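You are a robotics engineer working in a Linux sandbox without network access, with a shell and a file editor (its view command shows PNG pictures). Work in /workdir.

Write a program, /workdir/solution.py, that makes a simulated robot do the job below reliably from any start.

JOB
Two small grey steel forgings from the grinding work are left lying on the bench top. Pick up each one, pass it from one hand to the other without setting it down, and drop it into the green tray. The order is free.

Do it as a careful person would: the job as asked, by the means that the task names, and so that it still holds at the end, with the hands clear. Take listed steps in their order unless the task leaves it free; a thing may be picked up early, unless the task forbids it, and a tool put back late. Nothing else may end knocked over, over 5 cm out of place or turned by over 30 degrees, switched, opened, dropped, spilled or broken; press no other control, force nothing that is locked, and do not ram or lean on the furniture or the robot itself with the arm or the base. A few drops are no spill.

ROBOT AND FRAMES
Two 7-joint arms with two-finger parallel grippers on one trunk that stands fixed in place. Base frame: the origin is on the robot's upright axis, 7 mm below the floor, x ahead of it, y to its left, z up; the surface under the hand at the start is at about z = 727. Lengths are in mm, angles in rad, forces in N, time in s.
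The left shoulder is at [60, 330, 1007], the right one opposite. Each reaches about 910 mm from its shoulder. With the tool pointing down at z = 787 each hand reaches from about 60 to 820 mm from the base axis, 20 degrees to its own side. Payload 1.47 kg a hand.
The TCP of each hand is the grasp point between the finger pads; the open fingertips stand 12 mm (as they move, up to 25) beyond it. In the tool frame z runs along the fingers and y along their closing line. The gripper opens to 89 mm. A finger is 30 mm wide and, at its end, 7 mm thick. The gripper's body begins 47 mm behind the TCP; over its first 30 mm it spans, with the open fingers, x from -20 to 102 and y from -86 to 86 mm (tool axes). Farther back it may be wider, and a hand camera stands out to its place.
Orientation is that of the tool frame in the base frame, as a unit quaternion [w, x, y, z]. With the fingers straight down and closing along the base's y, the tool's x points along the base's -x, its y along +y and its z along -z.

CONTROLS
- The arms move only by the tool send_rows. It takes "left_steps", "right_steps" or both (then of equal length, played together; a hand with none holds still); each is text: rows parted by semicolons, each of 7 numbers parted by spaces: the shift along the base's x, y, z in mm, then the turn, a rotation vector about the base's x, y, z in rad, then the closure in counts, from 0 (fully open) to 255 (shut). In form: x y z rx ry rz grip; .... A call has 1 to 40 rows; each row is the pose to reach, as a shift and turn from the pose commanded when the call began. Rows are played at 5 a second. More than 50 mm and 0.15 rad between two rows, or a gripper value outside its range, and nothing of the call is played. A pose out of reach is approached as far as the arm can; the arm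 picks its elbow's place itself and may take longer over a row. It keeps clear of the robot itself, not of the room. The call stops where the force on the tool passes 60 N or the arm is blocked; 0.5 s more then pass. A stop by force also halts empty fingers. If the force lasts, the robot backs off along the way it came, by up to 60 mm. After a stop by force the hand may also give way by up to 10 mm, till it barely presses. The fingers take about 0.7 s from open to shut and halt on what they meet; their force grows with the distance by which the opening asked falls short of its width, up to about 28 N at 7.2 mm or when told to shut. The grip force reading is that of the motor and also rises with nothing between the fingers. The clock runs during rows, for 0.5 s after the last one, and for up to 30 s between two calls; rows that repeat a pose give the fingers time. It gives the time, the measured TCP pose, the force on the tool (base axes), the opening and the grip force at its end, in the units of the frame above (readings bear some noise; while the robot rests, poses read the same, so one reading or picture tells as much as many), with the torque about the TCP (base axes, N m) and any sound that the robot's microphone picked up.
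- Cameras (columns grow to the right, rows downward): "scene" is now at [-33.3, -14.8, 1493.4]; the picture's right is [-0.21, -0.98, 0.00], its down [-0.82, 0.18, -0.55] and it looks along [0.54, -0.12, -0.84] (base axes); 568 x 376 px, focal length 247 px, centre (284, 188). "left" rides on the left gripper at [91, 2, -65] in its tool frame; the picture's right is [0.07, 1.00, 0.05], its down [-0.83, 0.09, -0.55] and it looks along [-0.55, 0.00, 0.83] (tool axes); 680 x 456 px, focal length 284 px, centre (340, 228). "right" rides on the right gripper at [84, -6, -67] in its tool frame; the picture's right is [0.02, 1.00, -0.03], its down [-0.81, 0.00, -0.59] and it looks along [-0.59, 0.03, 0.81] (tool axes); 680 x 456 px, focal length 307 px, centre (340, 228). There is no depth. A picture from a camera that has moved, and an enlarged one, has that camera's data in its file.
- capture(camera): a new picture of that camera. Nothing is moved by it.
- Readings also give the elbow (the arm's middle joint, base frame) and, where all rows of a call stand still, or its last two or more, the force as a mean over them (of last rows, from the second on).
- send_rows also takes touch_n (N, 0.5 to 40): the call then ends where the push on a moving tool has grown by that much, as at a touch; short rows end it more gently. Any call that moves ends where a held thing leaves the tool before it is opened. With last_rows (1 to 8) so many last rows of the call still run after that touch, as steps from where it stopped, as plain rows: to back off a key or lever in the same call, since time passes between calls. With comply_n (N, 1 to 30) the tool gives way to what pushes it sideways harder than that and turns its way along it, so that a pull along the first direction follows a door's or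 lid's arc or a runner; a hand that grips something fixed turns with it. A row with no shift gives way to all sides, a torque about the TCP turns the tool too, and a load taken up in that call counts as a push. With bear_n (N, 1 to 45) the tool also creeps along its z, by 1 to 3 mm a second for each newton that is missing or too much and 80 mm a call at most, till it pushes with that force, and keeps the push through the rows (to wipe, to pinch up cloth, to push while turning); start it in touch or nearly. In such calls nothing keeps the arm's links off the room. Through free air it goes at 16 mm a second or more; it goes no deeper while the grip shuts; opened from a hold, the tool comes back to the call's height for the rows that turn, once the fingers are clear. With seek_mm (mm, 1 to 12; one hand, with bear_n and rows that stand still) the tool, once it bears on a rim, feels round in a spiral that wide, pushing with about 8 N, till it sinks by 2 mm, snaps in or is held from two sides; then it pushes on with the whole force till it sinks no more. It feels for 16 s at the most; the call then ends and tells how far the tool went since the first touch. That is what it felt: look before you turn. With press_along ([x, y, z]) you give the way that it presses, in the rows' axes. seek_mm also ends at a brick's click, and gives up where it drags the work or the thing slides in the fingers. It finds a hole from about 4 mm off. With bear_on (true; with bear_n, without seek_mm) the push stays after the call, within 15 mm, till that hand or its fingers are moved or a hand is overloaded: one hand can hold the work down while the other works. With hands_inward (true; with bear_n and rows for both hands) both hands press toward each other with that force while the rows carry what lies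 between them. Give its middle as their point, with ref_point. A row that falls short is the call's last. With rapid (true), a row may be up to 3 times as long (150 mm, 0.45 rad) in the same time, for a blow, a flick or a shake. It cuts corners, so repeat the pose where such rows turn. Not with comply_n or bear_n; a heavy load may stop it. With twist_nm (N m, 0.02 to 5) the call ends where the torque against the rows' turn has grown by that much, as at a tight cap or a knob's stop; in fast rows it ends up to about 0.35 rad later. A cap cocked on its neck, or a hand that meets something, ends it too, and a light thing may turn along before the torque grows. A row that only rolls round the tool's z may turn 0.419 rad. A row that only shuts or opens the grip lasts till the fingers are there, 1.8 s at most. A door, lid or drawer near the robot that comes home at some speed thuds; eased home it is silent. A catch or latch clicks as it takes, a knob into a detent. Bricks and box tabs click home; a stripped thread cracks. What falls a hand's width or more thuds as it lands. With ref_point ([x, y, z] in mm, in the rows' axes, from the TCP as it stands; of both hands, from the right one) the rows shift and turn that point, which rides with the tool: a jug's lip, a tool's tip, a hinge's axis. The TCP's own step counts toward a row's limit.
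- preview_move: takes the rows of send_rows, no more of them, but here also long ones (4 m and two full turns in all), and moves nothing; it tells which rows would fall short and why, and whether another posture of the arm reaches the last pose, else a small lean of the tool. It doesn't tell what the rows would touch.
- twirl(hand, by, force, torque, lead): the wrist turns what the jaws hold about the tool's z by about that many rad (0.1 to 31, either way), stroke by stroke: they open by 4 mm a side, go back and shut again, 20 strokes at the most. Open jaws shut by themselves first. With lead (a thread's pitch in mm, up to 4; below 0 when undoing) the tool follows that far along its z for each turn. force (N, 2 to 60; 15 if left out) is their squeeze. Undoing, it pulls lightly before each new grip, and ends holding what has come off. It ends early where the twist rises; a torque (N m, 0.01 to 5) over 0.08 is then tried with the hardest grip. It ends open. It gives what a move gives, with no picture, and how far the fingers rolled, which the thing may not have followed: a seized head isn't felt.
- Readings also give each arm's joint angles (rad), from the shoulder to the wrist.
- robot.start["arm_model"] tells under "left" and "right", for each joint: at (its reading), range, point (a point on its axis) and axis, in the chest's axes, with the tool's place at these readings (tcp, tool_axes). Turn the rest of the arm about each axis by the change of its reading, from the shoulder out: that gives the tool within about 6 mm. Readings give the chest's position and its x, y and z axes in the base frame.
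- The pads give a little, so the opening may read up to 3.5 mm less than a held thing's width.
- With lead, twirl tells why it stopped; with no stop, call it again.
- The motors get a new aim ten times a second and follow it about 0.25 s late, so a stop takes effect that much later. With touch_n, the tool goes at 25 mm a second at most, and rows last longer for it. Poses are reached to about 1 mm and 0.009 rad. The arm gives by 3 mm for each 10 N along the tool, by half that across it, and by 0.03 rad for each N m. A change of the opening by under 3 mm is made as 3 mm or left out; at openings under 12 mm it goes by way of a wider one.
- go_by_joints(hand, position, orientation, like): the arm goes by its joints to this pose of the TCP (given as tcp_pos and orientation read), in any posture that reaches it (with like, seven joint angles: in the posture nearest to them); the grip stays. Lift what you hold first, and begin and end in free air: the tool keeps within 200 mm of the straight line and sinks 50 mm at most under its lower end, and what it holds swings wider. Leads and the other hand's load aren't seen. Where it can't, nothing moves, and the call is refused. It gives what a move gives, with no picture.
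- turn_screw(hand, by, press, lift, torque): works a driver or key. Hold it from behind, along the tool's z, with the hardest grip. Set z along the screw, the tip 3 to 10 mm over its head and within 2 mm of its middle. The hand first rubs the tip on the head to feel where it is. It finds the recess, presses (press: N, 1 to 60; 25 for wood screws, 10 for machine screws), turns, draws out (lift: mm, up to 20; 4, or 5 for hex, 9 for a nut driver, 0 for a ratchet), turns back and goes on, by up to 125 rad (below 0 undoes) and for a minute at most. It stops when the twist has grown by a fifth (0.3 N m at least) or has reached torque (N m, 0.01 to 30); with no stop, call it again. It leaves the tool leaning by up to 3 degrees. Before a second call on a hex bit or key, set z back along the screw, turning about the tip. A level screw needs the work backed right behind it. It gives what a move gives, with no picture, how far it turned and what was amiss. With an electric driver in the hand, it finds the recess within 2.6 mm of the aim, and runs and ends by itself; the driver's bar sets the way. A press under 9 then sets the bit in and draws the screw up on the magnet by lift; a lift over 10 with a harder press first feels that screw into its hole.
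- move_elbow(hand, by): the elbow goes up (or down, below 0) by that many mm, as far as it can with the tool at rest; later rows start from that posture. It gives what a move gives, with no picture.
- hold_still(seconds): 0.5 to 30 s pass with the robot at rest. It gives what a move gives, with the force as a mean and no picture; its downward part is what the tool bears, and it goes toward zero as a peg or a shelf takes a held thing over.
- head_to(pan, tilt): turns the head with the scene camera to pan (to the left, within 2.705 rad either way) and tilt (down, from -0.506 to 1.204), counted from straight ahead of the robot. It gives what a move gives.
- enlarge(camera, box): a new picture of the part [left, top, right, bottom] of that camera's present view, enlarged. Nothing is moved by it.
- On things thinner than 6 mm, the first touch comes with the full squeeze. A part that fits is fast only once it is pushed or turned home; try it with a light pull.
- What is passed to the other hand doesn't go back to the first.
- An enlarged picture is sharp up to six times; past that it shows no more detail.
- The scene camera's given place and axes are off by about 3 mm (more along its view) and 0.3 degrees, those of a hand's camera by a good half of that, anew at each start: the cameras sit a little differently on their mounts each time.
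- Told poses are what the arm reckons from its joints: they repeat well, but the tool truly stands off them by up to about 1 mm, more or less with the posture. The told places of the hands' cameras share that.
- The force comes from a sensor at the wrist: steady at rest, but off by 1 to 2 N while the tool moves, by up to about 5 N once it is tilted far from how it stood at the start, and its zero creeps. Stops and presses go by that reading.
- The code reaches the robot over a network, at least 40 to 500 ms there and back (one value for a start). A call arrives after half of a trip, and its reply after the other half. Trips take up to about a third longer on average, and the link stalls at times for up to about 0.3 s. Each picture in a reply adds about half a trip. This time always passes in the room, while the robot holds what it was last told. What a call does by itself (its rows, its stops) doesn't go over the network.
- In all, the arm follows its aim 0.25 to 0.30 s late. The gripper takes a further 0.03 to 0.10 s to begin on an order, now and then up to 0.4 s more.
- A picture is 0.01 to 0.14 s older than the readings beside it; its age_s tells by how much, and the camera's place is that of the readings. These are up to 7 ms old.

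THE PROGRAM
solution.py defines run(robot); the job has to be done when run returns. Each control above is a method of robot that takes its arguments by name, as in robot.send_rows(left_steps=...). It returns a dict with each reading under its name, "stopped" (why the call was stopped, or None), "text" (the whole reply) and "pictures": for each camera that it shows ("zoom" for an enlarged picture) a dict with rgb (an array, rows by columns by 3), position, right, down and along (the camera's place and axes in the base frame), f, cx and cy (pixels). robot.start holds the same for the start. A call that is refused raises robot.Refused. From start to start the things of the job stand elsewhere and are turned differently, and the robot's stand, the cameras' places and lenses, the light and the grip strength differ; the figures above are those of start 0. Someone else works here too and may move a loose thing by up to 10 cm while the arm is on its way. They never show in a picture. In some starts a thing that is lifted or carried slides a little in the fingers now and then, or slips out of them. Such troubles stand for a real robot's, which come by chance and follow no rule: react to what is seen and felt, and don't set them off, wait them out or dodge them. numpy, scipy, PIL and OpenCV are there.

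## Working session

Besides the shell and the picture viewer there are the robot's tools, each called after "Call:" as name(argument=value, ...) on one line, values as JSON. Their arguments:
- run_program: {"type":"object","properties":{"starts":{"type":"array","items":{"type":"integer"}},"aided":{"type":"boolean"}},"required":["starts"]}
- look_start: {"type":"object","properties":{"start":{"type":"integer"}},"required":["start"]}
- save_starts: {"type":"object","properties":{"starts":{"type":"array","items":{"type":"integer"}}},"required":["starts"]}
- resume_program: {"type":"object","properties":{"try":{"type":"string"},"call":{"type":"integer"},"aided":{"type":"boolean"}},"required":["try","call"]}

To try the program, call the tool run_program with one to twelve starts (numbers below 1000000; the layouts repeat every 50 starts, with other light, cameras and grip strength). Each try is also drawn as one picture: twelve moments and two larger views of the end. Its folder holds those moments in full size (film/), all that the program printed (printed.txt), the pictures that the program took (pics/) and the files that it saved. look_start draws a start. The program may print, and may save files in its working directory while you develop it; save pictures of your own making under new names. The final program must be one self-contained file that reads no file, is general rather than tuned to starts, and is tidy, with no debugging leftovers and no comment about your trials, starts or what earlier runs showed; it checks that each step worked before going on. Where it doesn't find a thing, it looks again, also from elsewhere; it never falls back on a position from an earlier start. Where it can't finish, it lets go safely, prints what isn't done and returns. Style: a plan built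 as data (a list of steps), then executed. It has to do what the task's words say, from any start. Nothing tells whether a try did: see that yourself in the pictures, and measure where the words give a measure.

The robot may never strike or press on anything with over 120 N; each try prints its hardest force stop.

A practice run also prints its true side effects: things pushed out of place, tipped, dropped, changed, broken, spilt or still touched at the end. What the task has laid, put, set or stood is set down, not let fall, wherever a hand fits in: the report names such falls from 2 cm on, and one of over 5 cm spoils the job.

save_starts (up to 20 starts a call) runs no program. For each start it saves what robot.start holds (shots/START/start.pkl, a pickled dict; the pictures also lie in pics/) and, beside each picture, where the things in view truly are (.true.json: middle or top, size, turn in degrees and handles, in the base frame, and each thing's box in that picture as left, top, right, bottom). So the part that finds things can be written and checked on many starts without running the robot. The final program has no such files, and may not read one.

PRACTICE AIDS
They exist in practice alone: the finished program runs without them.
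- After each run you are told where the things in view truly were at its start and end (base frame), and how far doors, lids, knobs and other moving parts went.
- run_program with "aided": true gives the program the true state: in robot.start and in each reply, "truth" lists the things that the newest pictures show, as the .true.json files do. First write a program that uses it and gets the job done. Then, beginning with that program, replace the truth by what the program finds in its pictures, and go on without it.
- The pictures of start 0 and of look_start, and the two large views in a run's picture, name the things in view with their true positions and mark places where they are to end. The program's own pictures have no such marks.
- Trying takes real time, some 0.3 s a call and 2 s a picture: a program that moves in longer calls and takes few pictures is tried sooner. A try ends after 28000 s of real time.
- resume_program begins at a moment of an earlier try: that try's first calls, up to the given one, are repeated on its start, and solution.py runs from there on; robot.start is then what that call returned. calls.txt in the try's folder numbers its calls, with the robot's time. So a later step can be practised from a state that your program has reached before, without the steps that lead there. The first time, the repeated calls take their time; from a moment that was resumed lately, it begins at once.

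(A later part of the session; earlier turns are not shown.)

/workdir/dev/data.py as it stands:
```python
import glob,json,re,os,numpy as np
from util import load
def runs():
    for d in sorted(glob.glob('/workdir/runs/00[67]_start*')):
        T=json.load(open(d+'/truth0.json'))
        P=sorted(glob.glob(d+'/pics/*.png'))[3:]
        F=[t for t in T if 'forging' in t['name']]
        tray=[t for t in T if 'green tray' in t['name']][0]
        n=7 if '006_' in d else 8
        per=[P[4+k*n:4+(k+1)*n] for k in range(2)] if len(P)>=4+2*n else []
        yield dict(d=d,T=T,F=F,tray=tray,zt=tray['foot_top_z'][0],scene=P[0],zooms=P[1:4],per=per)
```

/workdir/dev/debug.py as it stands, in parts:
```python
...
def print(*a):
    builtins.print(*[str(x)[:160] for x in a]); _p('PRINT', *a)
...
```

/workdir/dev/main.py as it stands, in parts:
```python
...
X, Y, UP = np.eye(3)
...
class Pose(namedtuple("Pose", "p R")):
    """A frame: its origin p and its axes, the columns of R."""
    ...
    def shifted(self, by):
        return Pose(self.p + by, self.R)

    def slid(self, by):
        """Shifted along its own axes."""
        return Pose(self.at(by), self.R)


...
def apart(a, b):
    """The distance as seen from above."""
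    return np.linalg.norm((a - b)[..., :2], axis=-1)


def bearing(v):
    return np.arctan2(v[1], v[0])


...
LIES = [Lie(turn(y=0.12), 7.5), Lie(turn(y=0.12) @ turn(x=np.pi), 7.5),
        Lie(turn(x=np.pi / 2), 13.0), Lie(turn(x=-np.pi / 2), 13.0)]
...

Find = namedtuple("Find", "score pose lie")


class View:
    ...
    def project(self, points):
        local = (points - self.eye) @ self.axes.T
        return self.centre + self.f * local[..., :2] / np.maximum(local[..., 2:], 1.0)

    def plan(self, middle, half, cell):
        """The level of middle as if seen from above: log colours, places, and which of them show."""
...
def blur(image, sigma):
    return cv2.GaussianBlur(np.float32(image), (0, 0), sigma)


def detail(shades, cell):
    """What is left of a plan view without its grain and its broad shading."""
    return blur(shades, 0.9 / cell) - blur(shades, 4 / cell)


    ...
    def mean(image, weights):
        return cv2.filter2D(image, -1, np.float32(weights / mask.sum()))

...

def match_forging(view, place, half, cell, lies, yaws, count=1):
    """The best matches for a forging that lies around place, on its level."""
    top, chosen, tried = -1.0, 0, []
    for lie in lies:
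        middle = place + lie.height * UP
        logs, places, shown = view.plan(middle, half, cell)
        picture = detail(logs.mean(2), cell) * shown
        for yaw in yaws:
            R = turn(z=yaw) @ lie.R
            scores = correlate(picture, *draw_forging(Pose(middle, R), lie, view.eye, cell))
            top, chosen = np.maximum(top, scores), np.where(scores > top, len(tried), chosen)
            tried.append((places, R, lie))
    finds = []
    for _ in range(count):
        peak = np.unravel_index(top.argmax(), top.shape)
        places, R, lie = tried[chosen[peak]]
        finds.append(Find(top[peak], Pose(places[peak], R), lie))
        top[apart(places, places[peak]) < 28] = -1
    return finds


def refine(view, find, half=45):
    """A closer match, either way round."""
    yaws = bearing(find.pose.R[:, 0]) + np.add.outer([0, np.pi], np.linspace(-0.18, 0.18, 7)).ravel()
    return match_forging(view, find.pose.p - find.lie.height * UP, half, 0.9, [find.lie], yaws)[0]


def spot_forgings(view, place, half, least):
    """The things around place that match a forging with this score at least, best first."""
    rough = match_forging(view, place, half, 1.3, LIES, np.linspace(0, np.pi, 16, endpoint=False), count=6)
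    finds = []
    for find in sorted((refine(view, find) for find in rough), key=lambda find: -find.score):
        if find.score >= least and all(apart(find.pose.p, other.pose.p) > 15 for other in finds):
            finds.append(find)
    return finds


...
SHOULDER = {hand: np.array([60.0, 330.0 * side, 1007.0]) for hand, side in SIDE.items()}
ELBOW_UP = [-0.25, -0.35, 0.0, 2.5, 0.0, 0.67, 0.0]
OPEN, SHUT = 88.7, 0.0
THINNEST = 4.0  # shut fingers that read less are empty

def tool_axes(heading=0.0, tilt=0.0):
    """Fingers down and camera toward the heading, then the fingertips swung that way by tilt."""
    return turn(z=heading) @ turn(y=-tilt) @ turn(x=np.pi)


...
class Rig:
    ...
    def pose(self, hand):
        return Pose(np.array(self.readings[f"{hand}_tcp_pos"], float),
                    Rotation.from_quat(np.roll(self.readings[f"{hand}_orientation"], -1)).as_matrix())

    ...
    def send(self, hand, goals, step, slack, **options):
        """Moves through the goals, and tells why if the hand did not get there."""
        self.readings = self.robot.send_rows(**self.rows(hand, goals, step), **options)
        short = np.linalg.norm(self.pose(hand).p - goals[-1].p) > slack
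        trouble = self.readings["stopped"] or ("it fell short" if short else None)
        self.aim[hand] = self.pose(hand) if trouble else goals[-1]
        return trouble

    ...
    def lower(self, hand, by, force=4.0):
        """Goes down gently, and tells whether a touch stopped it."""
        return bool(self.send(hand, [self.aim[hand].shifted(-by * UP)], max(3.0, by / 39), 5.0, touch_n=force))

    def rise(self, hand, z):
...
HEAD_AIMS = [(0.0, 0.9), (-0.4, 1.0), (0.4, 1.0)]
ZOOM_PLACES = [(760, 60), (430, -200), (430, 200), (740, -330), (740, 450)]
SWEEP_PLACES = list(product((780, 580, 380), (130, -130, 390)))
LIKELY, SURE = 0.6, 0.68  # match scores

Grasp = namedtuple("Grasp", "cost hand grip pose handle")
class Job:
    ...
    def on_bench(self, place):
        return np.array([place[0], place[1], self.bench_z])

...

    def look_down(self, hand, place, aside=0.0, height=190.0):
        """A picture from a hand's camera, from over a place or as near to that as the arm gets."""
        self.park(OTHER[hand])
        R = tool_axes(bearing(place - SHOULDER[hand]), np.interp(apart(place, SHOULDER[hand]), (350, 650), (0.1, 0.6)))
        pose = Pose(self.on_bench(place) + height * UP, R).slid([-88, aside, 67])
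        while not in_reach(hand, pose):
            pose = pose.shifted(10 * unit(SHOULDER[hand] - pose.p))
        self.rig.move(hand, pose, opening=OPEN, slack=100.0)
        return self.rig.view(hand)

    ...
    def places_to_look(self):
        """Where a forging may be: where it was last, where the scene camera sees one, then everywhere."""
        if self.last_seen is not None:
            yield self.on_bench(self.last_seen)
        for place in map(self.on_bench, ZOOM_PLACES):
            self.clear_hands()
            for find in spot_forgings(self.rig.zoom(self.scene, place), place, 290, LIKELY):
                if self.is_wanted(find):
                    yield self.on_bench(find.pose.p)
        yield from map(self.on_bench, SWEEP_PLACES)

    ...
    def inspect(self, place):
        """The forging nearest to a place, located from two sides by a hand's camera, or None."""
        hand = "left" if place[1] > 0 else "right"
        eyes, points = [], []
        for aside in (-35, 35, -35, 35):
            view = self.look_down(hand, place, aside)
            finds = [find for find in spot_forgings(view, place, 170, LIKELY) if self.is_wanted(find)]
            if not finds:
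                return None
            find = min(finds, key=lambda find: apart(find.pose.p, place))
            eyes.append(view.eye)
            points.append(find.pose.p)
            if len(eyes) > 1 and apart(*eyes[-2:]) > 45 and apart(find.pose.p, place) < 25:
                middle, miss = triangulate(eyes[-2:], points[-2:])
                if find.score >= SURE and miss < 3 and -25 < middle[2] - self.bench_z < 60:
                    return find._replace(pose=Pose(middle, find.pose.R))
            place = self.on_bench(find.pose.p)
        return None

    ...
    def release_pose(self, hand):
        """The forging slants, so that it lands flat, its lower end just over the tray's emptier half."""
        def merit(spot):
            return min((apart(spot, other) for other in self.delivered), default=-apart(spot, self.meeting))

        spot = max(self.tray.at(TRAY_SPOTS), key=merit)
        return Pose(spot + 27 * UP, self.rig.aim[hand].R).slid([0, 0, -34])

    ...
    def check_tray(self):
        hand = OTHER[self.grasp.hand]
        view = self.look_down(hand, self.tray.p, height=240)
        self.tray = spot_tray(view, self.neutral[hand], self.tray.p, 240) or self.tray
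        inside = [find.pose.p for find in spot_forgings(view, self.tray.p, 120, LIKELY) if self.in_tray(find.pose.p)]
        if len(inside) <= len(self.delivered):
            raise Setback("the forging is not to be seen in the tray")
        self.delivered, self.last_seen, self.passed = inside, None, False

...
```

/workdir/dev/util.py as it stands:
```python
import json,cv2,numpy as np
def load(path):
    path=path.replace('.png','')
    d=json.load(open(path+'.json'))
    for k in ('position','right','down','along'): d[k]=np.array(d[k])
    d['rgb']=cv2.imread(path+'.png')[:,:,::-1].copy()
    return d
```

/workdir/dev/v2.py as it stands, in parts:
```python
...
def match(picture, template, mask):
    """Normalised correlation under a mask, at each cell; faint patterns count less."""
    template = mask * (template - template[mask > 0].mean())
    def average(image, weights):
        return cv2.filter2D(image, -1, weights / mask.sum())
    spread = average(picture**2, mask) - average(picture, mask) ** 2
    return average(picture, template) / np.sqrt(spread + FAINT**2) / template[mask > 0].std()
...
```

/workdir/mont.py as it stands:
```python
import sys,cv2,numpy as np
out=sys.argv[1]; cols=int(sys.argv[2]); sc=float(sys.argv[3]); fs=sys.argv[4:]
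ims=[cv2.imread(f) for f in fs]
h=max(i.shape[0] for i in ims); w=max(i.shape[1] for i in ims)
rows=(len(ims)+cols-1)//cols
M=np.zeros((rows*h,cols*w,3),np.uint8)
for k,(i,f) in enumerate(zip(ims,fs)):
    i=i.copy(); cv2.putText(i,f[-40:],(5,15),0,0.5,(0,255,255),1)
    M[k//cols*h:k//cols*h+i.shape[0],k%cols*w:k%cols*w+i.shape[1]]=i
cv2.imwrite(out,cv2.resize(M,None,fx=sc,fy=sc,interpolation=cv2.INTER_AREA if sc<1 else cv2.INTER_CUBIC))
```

```bash
cd /workdir && cut -c1-230 runs/009_start19/log.txt
```

```text
clear_hands
  #1 3.6 go_by_joints left [429.5 430.5 959.4] w 88.9 88.9 F [0.4, -0.1, -0.1]  
        T ('green', [556.0, -220.0, 727.0], 161.0, 0) ('rocke', [758.0, 93.0, 721.0], 13.0, 7) ('rocke', [777.0, 181.0, 721.0], -38.0, 7)
  #2 7.6 go_by_joints right [ 429.4 -430.1  959.9] w 88.9 88.9 F [0.1, 0.0, -0.1]  
find_tray
  #3 9.2 head_to right [ 429.6 -429.9  960. ] w 88.9 88.9 F [0.2, -0.1, 0.1]  
  #4 capture scene 
      spot_tray 0.3s [ 547.5 -212.5  727. ] 158 
find_forging
  #5 enlarge scene 
      spot_forgings 3.1s 0.81F [747.   92.5 734.5] 11 0.81 0.56 0.41 0.41 0.46 0.42
  #6 17.5 send_rows left [725.5 137.3 813.1] w 88.9 88.9 F [0.3, -0.4, 0.4]  
  #7 capture left 
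      spot_forgings 2.1s 0.83F [774.7 177.4 734.5] -38; 0.82F [756.5  94.2 734.5] 11 0.82 0.83 0.39 0.30 0.44 0.63
  #8 22.1 send_rows left [712.5  73.  811.7] w 88.9 88.9 F [0.3, -0.2, 0.1]  
  #9 capture left 
      spot_forgings 2.3s 0.82F [756.5  90.3 734.5] 11; 0.72f [774.7 172.6 734.5] 150 0.82 0.72 0.47 0.36 0.31 0.32
      triangulate 0.0s (array([756.9,  92.5, 723.1]), np.float64(0.7842283943285202)) 
reach_for_forging
  #10 preview_move  every row is in reach
  #11 28.4 send_rows left [763.1  93.4 784.3] w 41.3 88.9 F [0.3, -0.1, 0.2]  
  #12 capture left 
      refine 0.2s 0.85F [758.7  93.4 723.1] 11 
      grasp left 26.0 tilt 0.15 seat [-9.   0.  19.2] handle [-18.3   0.   -5.1]
pick_up
  #13 33.4 send_rows left [763.   93.3 739.7] w 41.3 88.9 F [0.3, -0.2, 0.6] stopped in row 17 (left hand): the force on the tool changed by as much as was asked; the commanded pose now lies on the row's line, as far along as t [(
        T in left [-7.7 -0.7 17.7]
  #14 34.6 send_rows left [762.1  94.3 741.1] w 41.3 88.9 F [0.3, 0.4, -0.1]  
        T in left [-7.1  0.5 19.3]
  #15 35.9 send_rows left [762.7  94.2 741.1] w 25.9 88.9 F [0.6, 0.2, 0.3]  
        T in left [-8.7  0.  19.1] ('rocke', [757.0, 93.0, 721.0], 12.0, 7)
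  #16 37.1 send_rows left [762.5  94.  812.6] w 25.9 88.9 F [0.2, -0.1, -1.2]  
      floor 713.9 stereo 715.6
hold_out
  #17 41.5 send_rows left [464.3  92.2 831.3] w 25.9 88.9 F [0.1, 0.1, -0.6]  
        T in left [-7.6 -0.3 19.5] ('rocke', [464.0, 73.0, 823.0], 91.0, 60)
      meeting [464.   72.  713.9]
take_over
  #18 45.0 send_rows right [463.8   9.6 894.1] w 25.9 50.0 F [0.2, 0.0, 0.1]  
        T in left [-7.8 -0.3 19.3]
  #19 46.6 send_rows right [464.   52.1 851.3] w 25.9 50.0 F [0.3, -0.2, -0.4]  
        T in left [-7.8 -0.4 19.3] in right [ 0.1  5.2 34.8]
  #20 48.0 send_rows right [463.9  49.8 850.3] w 25.9 11.5 F [-0.1, -2.6, -0.2]  
        T in left [-8.5  0.3 18.9] in right [ 1.2  1.1 35.7] ('rocke', [465.0, 74.0, 824.0], 90.0, 49)
let_go
  #21 49.5 send_rows left [463.7  92.3 830.5] w 51.1 11.2 F [0.1, -0.1, 0.0]  
        T in left [-7.7  1.3 15.4] in right [ 1.   1.2 35.3] ('rocke', [465.0, 76.0, 825.0], 90.0, 47)
  #22 50.9 send_rows left [463.2 162.5 860. ] w 51.1 11.2 F [-0.2, 0.2, 0.0]  
        T in right [ 0.9  1.2 35.3]
  #23 53.1 go_by_joints left [429.9 430.4 959.7] w 51.1 11.2 F [0.2, -0.6, 0.5]  
        T in right [ 1.   1.3 35.4]
carry_to_tray
  #24 55.5 send_rows right [ 502.9 -219.4  837.4] w 51.1 11.2 F [0.2, 0.1, 0.1]  
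        T in right [ 0.2  0.6 35.2] ('rocke', [503.0, -195.0, 812.0], 90.0, 47)
  #25 capture right 
        T in right [ 0.2 -0.1 35.9] ('rocke', [503.0, -194.0, 812.0], 90.0, 47)
      spot_tray 0.1s [ 557.5 -225.   713.9] 156 
drop
  #26 57.4 send_rows right [ 513.6 -229.5  797.6] w 51.1 11.2 F [0.2, 0.0, 0.0]  
        T in right [ 0.4  0.7 35.4] ('rocke', [514.0, -205.0, 772.0], 90.0, 47)
  #27 60.5 send_rows right [ 513.6 -229.3  768. ] w 51.1 11.2 F [-0.2, 0.0, 0.0]  
        T in right [ 0.5  1.1 35.6] ('rocke', [514.0, -205.0, 742.0], 90.0, 47)
  #28 61.9 send_rows right [ 513.6 -229.4  767.9] w 51.1 40.2 F [0.2, -0.3, -0.2]  
        T in right [ 1.5  9.4 35.6] ('rocke', [515.0, -211.0, 736.0], 90.0, 35)
  #29 63.1 send_rows right [ 513.4 -250.5  789.9] w 51.1 40.2 F [0.2, 0.0, 0.0]  
        T ('rocke', [518.0, -216.0, 725.0], 82.0, 7)
  #30 64.4 send_rows right [ 513.2 -250.2  843.8] w 51.1 39.9 F [0.0, -0.2, -0.3]  
check_tray
  #31 66.7 send_rows right [ 500.2 -236.6  860.2] w 51.1 88.9 F [0.0, 0.0, -0.3]  
  #32 capture right 
      spot_tray 0.1s [ 557.5 -222.5  713.9] 158 
      spot_forgings 2.1s 0.84F [ 516.8 -216.   721.4] 82 0.84 0.33 0.69 0.41 0.32 0.36
clear_hands
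  #33 70.8 go_by_joints right [ 430.  -430.2  959.9] w 51.1 88.9 F [0.1, 0.1, -0.4]  
find_tray
  #34 72.1 head_to right [ 429.8 -430.2  959.9] w 51.1 88.9 F [0.2, 0.0, -0.2]  
  #35 capture scene 
      spot_tray 0.3s [ 557.5 -217.5  713.9] 158 
find_forging
  #36 enlarge scene 
      spot_forgings 3.1s  0.56 0.39 0.46 0.47 0.43 0.39
  #37 enlarge scene 
      spot_forgings 3.0s 0.75F [ 521.4 -215.6  721.4] 82 0.75 0.47 0.47 0.41 0.33 0.52
  #38 enlarge scene 
      spot_forgings 2.7s  0.52 0.52 0.51 0.47 0.41 0.49
  #39 enlarge scene 
      spot_forgings 3.0s  0.50 0.50 0.53 0.58 0.49 0.48
  #40 enlarge scene 
      spot_forgings 3.0s  0.50 0.48 0.48 0.46 0.46 0.44
  #41 93.5 send_rows left [755.2 172.6 798.7] w 88.9 88.9 F [0.2, 0.0, -0.2]  
  #42 capture left 
      spot_forgings 2.1s 0.88F [776.5 180.7 721.4] -37 0.88 0.51 0.42 0.36 0.75 0.49
  #43 98.0 send_rows left [735.5 155.4 799.3] w 88.9 88.9 F [0.3, -0.2, -0.1]  
  #44 capture left 
      spot_forgings 2.1s 0.90F [776.5 180.7 721.4] -38 0.90 0.40 0.35 0.58 0.45 0.30
  #45 102.0 send_rows left [750.3 224.5 798.7] w 88.9 88.9 F [0.1, 0.1, -0.1]  
  #46 capture left 
      spot_forgings 2.1s 0.89F [776.5 180.7 721.4] -37 0.89 0.52 0.48 0.43 0.73 0.38
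      triangulate 0.0s (array([776.5, 180.7, 721.4]), np.float64(1.1368683772161603e-13)) 
reach_for_forging
  #47 preview_move  every row is in reach
  #48 108.1 send_rows left [781.9 176.6 782.3] w 41.3 88.9 F [0.2, -0.1, -0.6]  
  #49 capture left 
      refine 0.2s 0.86F [776.5 181.6 721.4] -37 
      grasp left 26.0 tilt 0.15 seat [-9.   0.  19.2] handle [-18.3   0.   -5.1]
pick_up
  #50 113.2 send_rows left [781.7 177.5 739.7] w 41.3 88.9 F [-0.4, -0.1, 0.4] stopped in row 18 (left hand): the force on the tool changed by as much as was asked; the commanded pose now lies on the row's line, as far along as t 
  #51 114.3 send_rows left [780.8 176.4 741.8] w 41.3 88.9 F [0.1, -0.2, -0.3]  
  #52 115.7 send_rows left [780.9 176.8 741.7] w 25.9 88.9 F [-0.2, -0.2, -0.1]  
  #53 116.9 send_rows left [780.7 176.7 811.9] w 25.9 88.9 F [0.0, -0.3, -1.1]  
      floor 713.9 stereo 713.9
hold_out
  #54 121.8 send_rows left [464.2  92.  831.3] w 25.9 88.9 F [0.0, -0.1, -0.8]  
        T in left [-8.3 -0.2 20. ] ('rocke', [464.0, 72.0, 823.0], 90.0, 60)
      meeting [464.   72.  713.9]
take_over
  #55 125.0 send_rows right [464.    9.9 894.2] w 25.9 50.0 F [0.0, -0.2, 0.3]  
        T in left [-8.6  0.  19.7]
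  #56 126.7 send_rows right [464.   51.6 851.2] w 25.9 50.0 F [0.1, -0.3, 0.2]  
        T in left [-8.4  0.2 19.4] in right [ 0.2  5.6 34.4]
  #57 128.1 send_rows right [463.9  50.1 851. ] w 25.9 12.2 F [0.2, -2.7, 0.0]  
        T in left [-8.1 -0.  19.4] in right [ 0.2  3.3 36. ] ('rocke', [464.0, 73.0, 823.0], 90.0, 54)
let_go
  #58 129.6 send_rows left [464.2  91.6 831.1] w 51.1 11.2 F [0.0, 0.0, 0.0]  
        T in left [-7.4 -0.1 14.7] in right [ 0.3  0.5 35.3] ('rocke', [464.0, 76.0, 826.0], 90.0, 45)
  #59 130.8 send_rows left [463.1 162.1 859.3] w 51.1 11.2 F [-0.2, -0.3, -0.3]  
        T in right [ 0.2  0.3 35.1]
  #60 133.0 go_by_joints left [429.4 430.  960.1] w 51.1 11.2 F [0.0, -0.3, -0.1]  
        T in right [ 0.4  0.4 35.1]
carry_to_tray
  #61 135.8 send_rows right [ 602.  -258.9  837.8] w 51.1 11.2 F [0.2, 0.3, -0.4]  
        T in right [ 0.2  0.7 35.8] ('rocke', [602.0, -234.0, 812.0], 90.0, 45)
  #62 capture right 
        T in right [ 0.2  1.4 35.1] ('rocke', [602.0, -235.0, 812.0], 90.0, 45)
      spot_tray 0.1s [ 552.5 -222.5  713.9] 165 
drop
  #63 137.5 send_rows right [ 599.2 -259.8  797.5] w 51.1 11.2 F [-0.2, -0.3, -0.3]  
        T in right [-0.1  0.5 35.6] ('rocke', [599.0, -235.0, 772.0], 90.0, 45)
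  #64 140.6 send_rows right [ 598.9 -259.   768.3] w 51.1 11.2 F [0.0, 0.0, -0.2]  
        T in right [ 0.2  0.2 35.6] ('rocke', [599.0, -234.0, 743.0], 90.0, 45)
  #65 141.8 send_rows right [ 598.9 -259.1  768.3] w 51.1 40.2 F [0.3, -0.3, -0.3]  
        T in right [ 1.2 10.1 35.6] ('rocke', [600.0, -241.0, 736.0], 90.0, 35)
  #66 143.0 send_rows right [ 598.1 -280.5  789.1] w 51.1 39.9 F [-0.1, -0.4, -0.1]  
        T ('rocke', [601.0, -251.0, 725.0], 86.0, 7)
  #67 144.3 send_rows right [ 598.2 -280.7  843.7] w 51.1 39.9 F [0.0, -0.4, -0.3]  
check_tray
  #68 146.5 send_rows right [ 494.2 -234.9  860.4] w 51.1 88.5 F [0.1, -0.5, -0.2]  
  #69 capture right 
      spot_tray 0.1s [ 557.5 -222.5  713.9] 158 
      spot_forgings 1.9s 0.83F [ 516.8 -215.6  721.4] -101; 0.77F [ 600.8 -251.5  721.4] 83 0.83 0.77 0.43 0.60 0.70 0.67
  #70 150.8 go_by_joints right [ 429.9 -430.   960.2] w 51.1 88.5 F [-0.2, 0.1, -0.3]  
```

View /workdir/runs/009_start19/film.png

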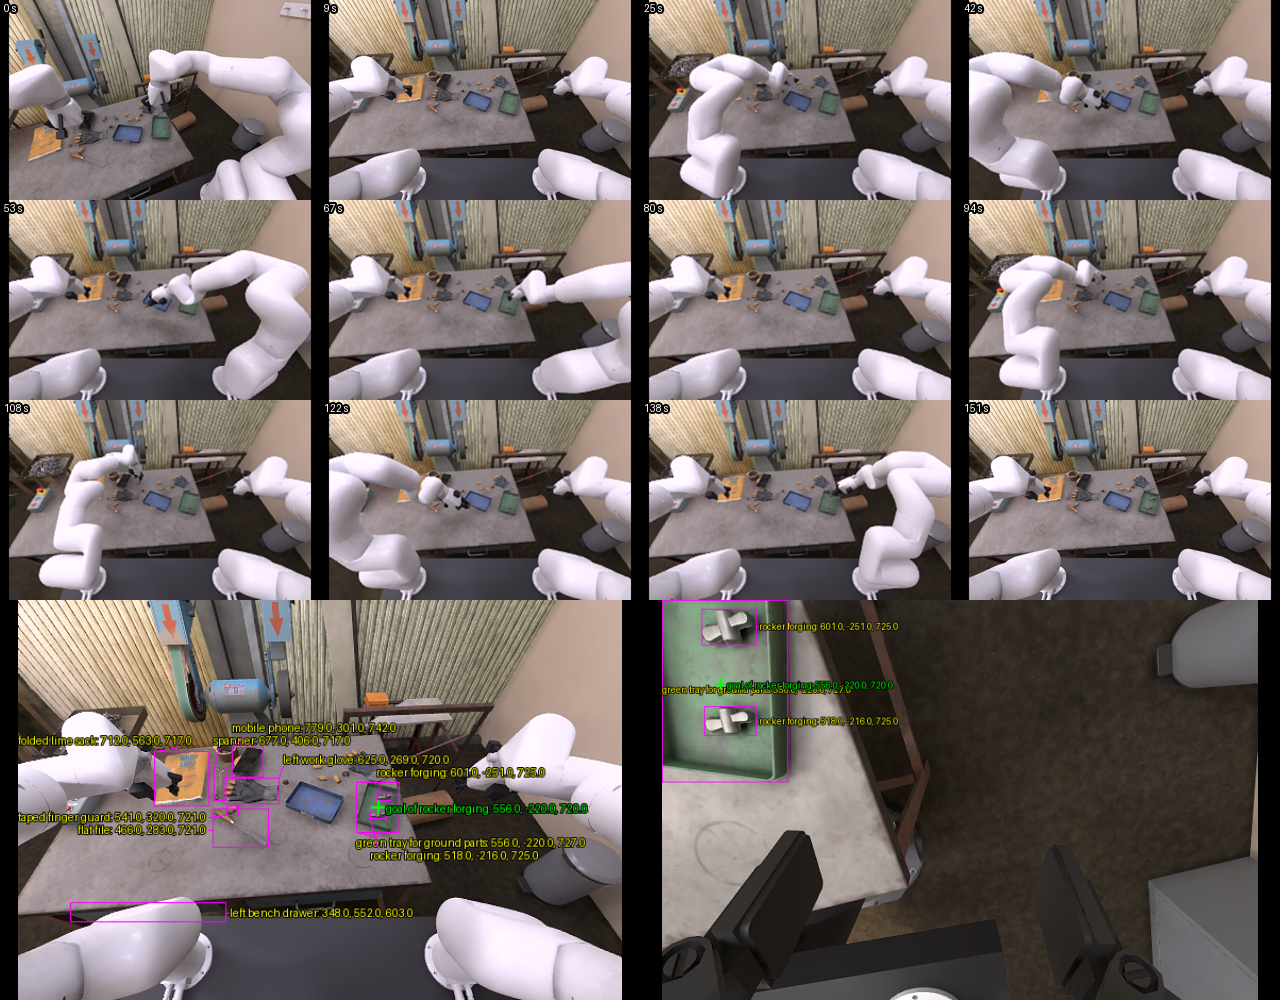

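```bash
cd /workdir && grep -m1 "stopped in row" runs/009_start19/log.txt | cut -c200-; grep -m1 -A3 "touch_n" runs/009_start19/calls.txt | cut -c1-600; ls runs/009_start19/pics/*.png | xargs -n1 basename | tr '\n' ' '; d=runs/009_start19/pics; python mont.py /tmp/m.png 2 1.4 $d/*5_zoom.png $d/*7_left.png $d/*69_right.png $d/*62_right.png
```

```text
ow's line, as far along as t [('stopped in row 17 (left hand)', "the force on the tool changed by as much as was asked; the commanded pose now lies on the row's line, as far along as the tool got")]
000_left.png 000_right.png 000_scene.png 005_scene.png 006_zoom.png 009_left.png 011_left.png 015_left.png 032_right.png 041_right.png 045_scene.png 046_zoom.png 047_zoom.png 048_zoom.png 050_zoom.png 051_zoom.png 055_left.png 057_left.png 060_left.png 064_left.png 080_right.png 089_right.png [ WARN:0@0.007] global loadsave.cpp:275 findDecoder imread_('runs/009_start19/pics/*5_zoom.png'): can't open/read file: check file path/integrity
[ WARN:0@0.016] global loadsave.cpp:275 findDecoder imread_('runs/009_start19/pics/*69_right.png'): can't open/read file: check file path/integrity
[ WARN:0@0.016] global loadsave.cpp:275 findDecoder imread_('runs/009_start19/pics/*62_right.png'): can't open/read file: check file path/integrity
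Traceback (most recent call last):
  File "/workdir/mont.py", line 4, in <module>
    h=max(i.shape[0] for i in ims); w=max(i.shape[1] for i in ims)
  File "/workdir/mont.py", line 4, in <genexpr>
    h=max(i.shape[0] for i in ims); w=max(i.shape[1] for i in ims)
          ^^^^^^^
AttributeError: 'NoneType' object has no attribute 'shape'
```

```bash
cd /workdir && d=runs/009_start19/pics; python mont.py /tmp/m.png 2 1.3 $d/046_zoom.png $d/011_left.png $d/080_right.png $d/089_right.png
```

```text
(no output)
```

View /tmp/m.png

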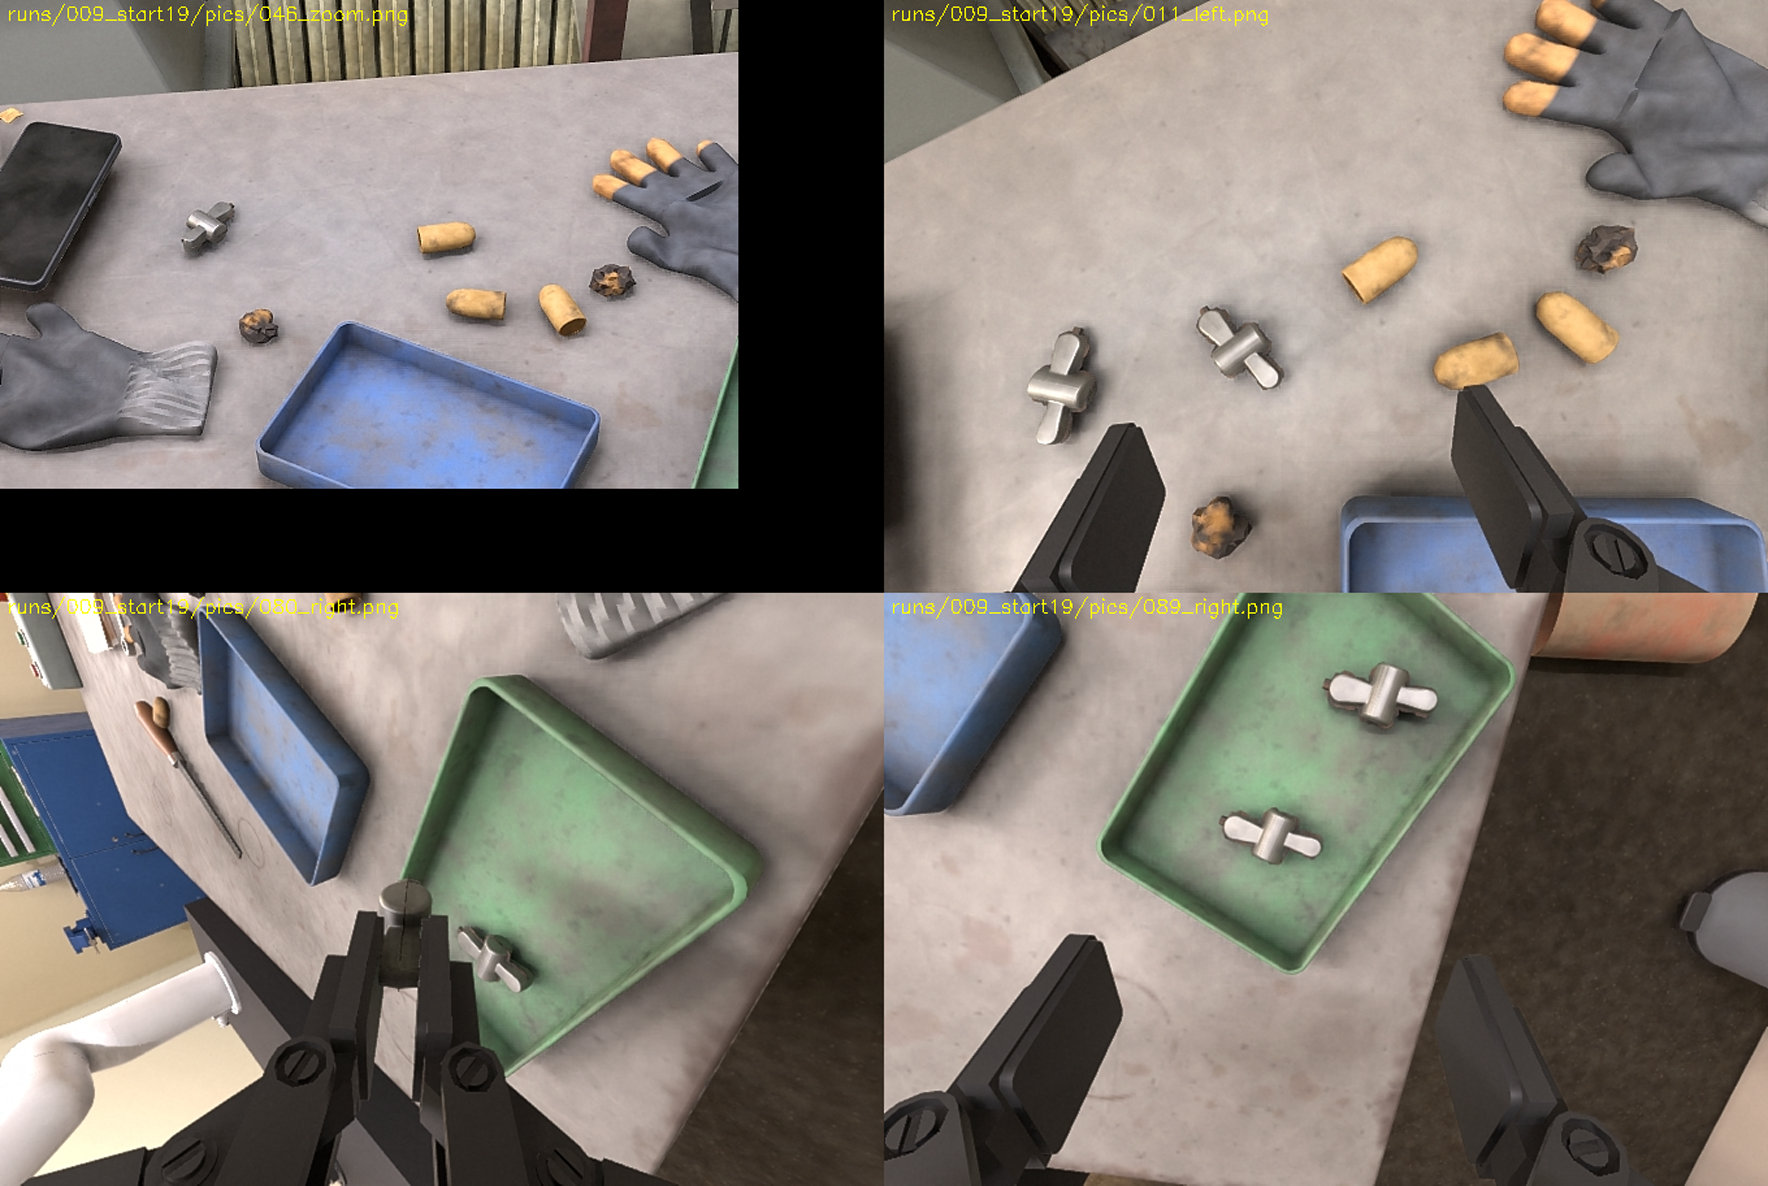

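```bash
cd /workdir && cat > /tmp/g.py <<'E'
import sys,time; sys.path.insert(0,'dev')
from data import *
src=open('dev/main.py').read()
def variant(rep):
    s=src
    for a,b in rep: assert a in s,a; s=s.replace(a,b)
    g={}; exec(s,g); return g
import pickle,os
M=variant([])
if not os.path.exists('/tmp/c.pkl'):
    C=[]
    items=[(z,np.array([770,y,r['zt']]),[f['centre'] for f in r['F']]) for r in runs() for z,y in zip(r['zooms'][:2],(220,-200))]
    items+=[('runs/009_start19/pics/%s_zoom'%n,np.array([*p,714.]),[[777,181,721],[758,93,721],[518,-216,725]]) for n,p in zip(('006','047','048','050','051'),M['ZOOM_PLACES'])]
    for z,pl,F in items:
        v=M['View'](load(z))
        for f in M['match_forging'](v,pl,290,1.3,M['LIES'],np.linspace(0,np.pi,12,endpoint=False),count=5):
            d=min(np.linalg.norm(f.pose.p[:2]-c[:2]) for c in F); px=v.project(f.pose.p)
            if d<16 and (px>25).all() and (px<v.size-25).all(): C.append((z,np.r_[f.pose.p[:2],pl[2]],1,f.score))
            elif d>45: C.append((z,np.r_[f.pose.p[:2],pl[2]],0,f.score))
    pickle.dump(C,open('/tmp/c.pkl','wb'))
C=pickle.load(open('/tmp/c.pkl','rb'))
np.set_printoptions(precision=2,suppress=True,linewidth=200)
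P=[c for c in C if c[2]]; N=sorted([c for c in C if not c[2]],key=lambda c:-c[3]); N=[c for c in N if c[1][0]<930][:25]+[c for c in N if c[1][0]>=930][:8]
print(len(P),np.sort([c[3] for c in P])[:8],np.array([c[3] for c in N]))
P=sorted(P,key=lambda c:c[3])[:20]
for rep in eval(sys.argv[1]):
    M=variant(rep); S=[]
    for c in P+N:
        v=M['View'](load(c[0]))
        f=M['match_forging'](v,c[1],45,1.3,M['LIES'],np.linspace(0,2*np.pi,30,endpoint=False))[0]
        S.append(M['refine'](v,f).score)
    S=np.array(S); print(rep,np.sort(S[:len(P)])[:10],np.sort(S[len(P):-8])[::-1][:5],S[-8:].max())
E
timeout 570 python /tmp/g.py "[[],[('-0.84 * blur','-0.55 * blur')],[('cell < 6','cell < 10')],[('cell < 6','cell < 10'),('-0.84 * blur','-0.55 * blur'),('shades, 4 / cell','shades, 7 / cell')]]"
```

```text
36 [0.46 0.48 0.48 0.5  0.5  0.5  0.51 0.52] [0.5  0.49 0.49 0.48 0.47 0.47 0.47 0.47 0.47 0.47 0.47 0.46 0.46 0.45 0.45 0.45 0.45 0.45 0.45 0.45 0.44 0.43 0.43 0.43 0.43 0.5  0.5  0.5  0.49 0.49 0.49 0.49 0.49]
[] [0.63 0.66 0.67 0.68 0.68 0.69 0.69 0.7  0.71 0.72] [0.53 0.52 0.51 0.5  0.5 ] 0.49263805
[('-0.84 * blur', '-0.55 * blur')] [0.55 0.55 0.57 0.59 0.59 0.62 0.64 0.65 0.66 0.66] [0.53 0.51 0.5  0.49 0.49] 0.48927608
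[('cell < 6', 'cell < 10')] [0.62 0.65 0.66 0.67 0.67 0.69 0.69 0.7  0.7  0.72] [0.52 0.51 0.49 0.48 0.48] 0.4435059
[('cell < 6', 'cell < 10'), ('-0.84 * blur', '-0.55 * blur'), ('shades, 4 / cell', 'shades, 7 / cell')] [0.67 0.69 0.7  0.71 0.72 0.74 0.75 0.75 0.76 0.76] [0.59 0.56 0.54 0.53 0.53] 0.47977135
```

```bash
cd /workdir && timeout 570 python /tmp/g.py "[[('shades, 4 / cell','shades, 7 / cell')],[('cell < 6','cell < 9'),('shades, 4 / cell','shades, 6 / cell')],[('cell < 6','cell < 9'),('shades, 4 / cell','shades, 6 / cell'),('-0.84 * blur','-0.7 * blur')],[('cell < 6','cell < 9'),('0.9 / cell','1.2 / cell'),('shades, 4 / cell','shades, 5 / cell')],[('cell < 6','cell < 9'),('0.04**2','0.02**2')],[('cell < 6','cell < 9'),('0.04**2','0.025**2'),('shades, 4 / cell','shades, 6 / cell')]]"
```

```text
36 [0.46 0.48 0.48 0.5  0.5  0.5  0.51 0.52] [0.5  0.49 0.49 0.48 0.47 0.47 0.47 0.47 0.47 0.47 0.47 0.46 0.46 0.45 0.45 0.45 0.45 0.45 0.45 0.45 0.44 0.43 0.43 0.43 0.43 0.5  0.5  0.5  0.49 0.49 0.49 0.49 0.49]
[('shades, 4 / cell', 'shades, 7 / cell')] [0.74 0.77 0.78 0.79 0.79 0.79 0.8  0.8  0.8  0.8 ] [0.6  0.58 0.58 0.57 0.57] 0.52514327
[('cell < 6', 'cell < 9'), ('shades, 4 / cell', 'shades, 6 / cell')] [0.71 0.74 0.74 0.76 0.76 0.78 0.78 0.78 0.78 0.79] [0.57 0.56 0.56 0.55 0.55] 0.51165205
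[('cell < 6', 'cell < 9'), ('shades, 4 / cell', 'shades, 6 / cell'), ('-0.84 * blur', '-0.7 * blur')] [0.68 0.71 0.72 0.72 0.72 0.75 0.76 0.76 0.77 0.77] [0.56 0.55 0.54 0.54 0.53] 0.4698206
[('cell < 6', 'cell < 9'), ('0.9 / cell', '1.2 / cell'), ('shades, 4 / cell', 'shades, 5 / cell')] [0.7  0.72 0.73 0.74 0.75 0.76 0.77 0.77 0.77 0.78] [0.57 0.56 0.55 0.55 0.55] 0.48528236
[('cell < 6', 'cell < 9'), ('0.04**2', '0.02**2')] [0.65 0.67 0.68 0.7  0.7  0.71 0.72 0.72 0.73 0.74] [0.55 0.54 0.53 0.51 0.51] 0.46339926
[('cell < 6', 'cell < 9'), ('0.04**2', '0.025**2'), ('shades, 4 / cell', 'shades, 6 / cell')] [0.73 0.75 0.75 0.77 0.77 0.79 0.79 0.79 0.79 0.8 ] [0.58 0.57 0.57 0.56 0.56] 0.52705985
```

```bash
cd /workdir && cat > dev/ed.py <<'E'
def edit(*pairs, path='/workdir/dev/main.py'):
    s=open(path).read()
    for a,b in pairs:
        assert s.count(a)==1,(s.count(a),a)
        s=s.replace(a,b)
    open(path,'w').write(s)
E
cat > dev/brief.py <<'E'
import sys,re,numpy as np
for d in sys.argv[1:]:
    out=[]; step=''
    for l in open(d+'/log.txt'):
        l=l.rstrip()
        if l and not l.startswith(' ') and not l.startswith('PRINT'):
            step=l
            if l=='find_forging': out.append('\n   ')
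        if l.startswith('PRINT'): out.append('\n   !! '+step+' '+l[6:170])
        m=re.match(r' +(spot_forgings|refine) \S+ (.*)',l)
        if m: out.append(('T' if step=='check_tray' else 'r' if m[1]=='refine' else '')+'('+' '.join(x[1:] for x in re.findall(r'0\.\d\d[FfSs]',m[2]))+')')
        m=re.match(r' +grasp (\w)\w+ (\S+) tilt (\S+)',l)
        if m: out.append('%s%d t%s'%(m[1].upper(),float(m[2]),m[3]))
        m=re.match(r' +floor (\S+) stereo (\S+)',l)
        if m: out.append('dz%.1f'%(float(m[1])-float(m[2])))
        m=re.match(r'  #\d+ \S+ send_rows (\w+) .* w (\S+) (\S+) F (\[.*?\])',l)
        if m:
            if step=='take_over':
                w=float(m[2 if m[1]=='left' else 3]); F=np.linalg.norm(eval(m[4]))
                if w<20 or F>3: out.append('w%.1f/%dN'%(w,F))
        m=re.findall(r'in (\w)\w+ \[(.*?)\]',l)
        if m and step in('hold_out','carry_to_tray') and not out[-1].startswith(step[0]+'['): out.append(step[0]+'['+' '.join('%.0f'%float(x) for x in m[0][1].split())+']')
    print(d.split('/')[-1],*out)
E
cd dev && python - <<'E'
from ed import edit
edit(("blur(shades, 4 / cell)","blur(shades, 7 / cell)"),
('''        logs, places, shown = view.plan(middle, half, cell)
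        picture = detail(logs.mean(2), cell) * shown
''','''        logs, places, shown = view.plan(middle, radius + 40, cell)
        picture = detail(logs.mean(2), cell) * shown
'''),
('''def match_forging(view, place, half, cell, lies, yaws, count=1):
    """The best matches for a forging that lies around place, on its level."""''','''def match_forging(view, place, radius, count=1, cell=1.3, lies=LIES, yaws=np.arange(0, 3.1, 0.21)):
    """The best matches for a forging that lies within a radius of place, on its level."""'''),
('''    finds = []
    for _ in range(count):
''','''    top[apart(places, place) > radius] = -1
    finds = []
    for _ in range(count):
'''),
('''def refine(view, find, half=45):''','''def refine(view, find):'''),
('''UP, half, 0.9, [find.lie], yaws)[0]''','''UP, 10, cell=0.9, lies=[find.lie], yaws=yaws)[0]'''),
('''def spot_forgings(view, place, half, least):
    """The things around place that match a forging with this score at least, best first."""
    rough = match_forging(view, place, half, 1.3, LIES, np.linspace(0, np.pi, 16, endpoint=False), count=6)
    finds = []
    for find in sorted((refine(view, find) for find in rough), key=lambda find: -find.score):
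        if find.score >= least and all(apart(find.pose.p, other.pose.p) > 15 for other in finds):
''','''def spot_forgings(view, place, radius):
    """The things within a radius of place that are likely to be forgings, best first."""
    closer = [refine(view, match_forging(view, rough.pose.p - rough.lie.height * UP, 10)[0])
              for rough in match_forging(view, place, radius, count=6)]
    finds = []
    for find in sorted(closer, key=lambda find: -find.score):
        if find.score >= LIKELY and all(apart(find.pose.p, other.pose.p) > 20 for other in finds):
'''),
('''LIKELY, SURE = 0.6, 0.68  # match scores
''',''),
('''Find = namedtuple("Find", "score pose lie")
''','''Find = namedtuple("Find", "score pose lie")
LIKELY, SURE = 0.63, 0.72  # scores
'''),
("place, 290, LIKELY)","place, 330)"),("place, 170, LIKELY)","place, 180)"),("self.tray.p, 120, LIKELY)","self.tray.p, 105)"),
('''    def look_down(self, hand, place, aside=0.0, height=190.0):''','''    def look_down(self, hand, place, aside=0.0, distance=190.0):'''),
('''        R = tool_axes(bearing(place - SHOULDER[hand]), np.interp(apart(place, SHOULDER[hand]), (350, 650), (0.1, 0.6)))
        pose = Pose(self.on_bench(place) + height * UP, R).slid([-88, aside, 67])
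''','''        tilt = np.interp(apart(place, SHOULDER[hand]), (300, 520), (0.1, 0.6))
        pose = Pose(self.on_bench(place), tool_axes(bearing(place - SHOULDER[hand]), tilt))
        pose = pose.slid(aside * Y - CAMERA_PLACE - distance * CAMERA_AIM)
'''),
("height=240","distance=240"),
('''OPEN, SHUT = 88.7, 0.0
''','''CAMERA_PLACE, CAMERA_AIM = np.array([88.0, 0.0, -67.0]), np.array([-0.565, 0.0, 0.825])  # about, in the tool
OPEN, SHUT = 88.7, 0.0
'''),
('''        return bool(self.send(hand, [self.aim[hand].shifted(-by * UP)], max(3.0, by / 39), 5.0, touch_n=force))
''','''        start = self.aim[hand]
        touched = self.send(hand, [start.shifted(-by * UP)], max(3.0, by / 39), 5.0, touch_n=force)
        self.aim[hand] = start.shifted((self.aim[hand].p - start.p) * UP)
        return bool(touched)
'''),
("Pose(spot + 27 * UP, self.rig.aim[hand].R).slid([0, 0, -34])","Pose(spot + 15 * UP, self.rig.aim[hand].R).slid([0, 0, -50])"),
)
E
cd .. && cat dev/main.py dev/debug.py > solution.py
```

```text
(no output)
```

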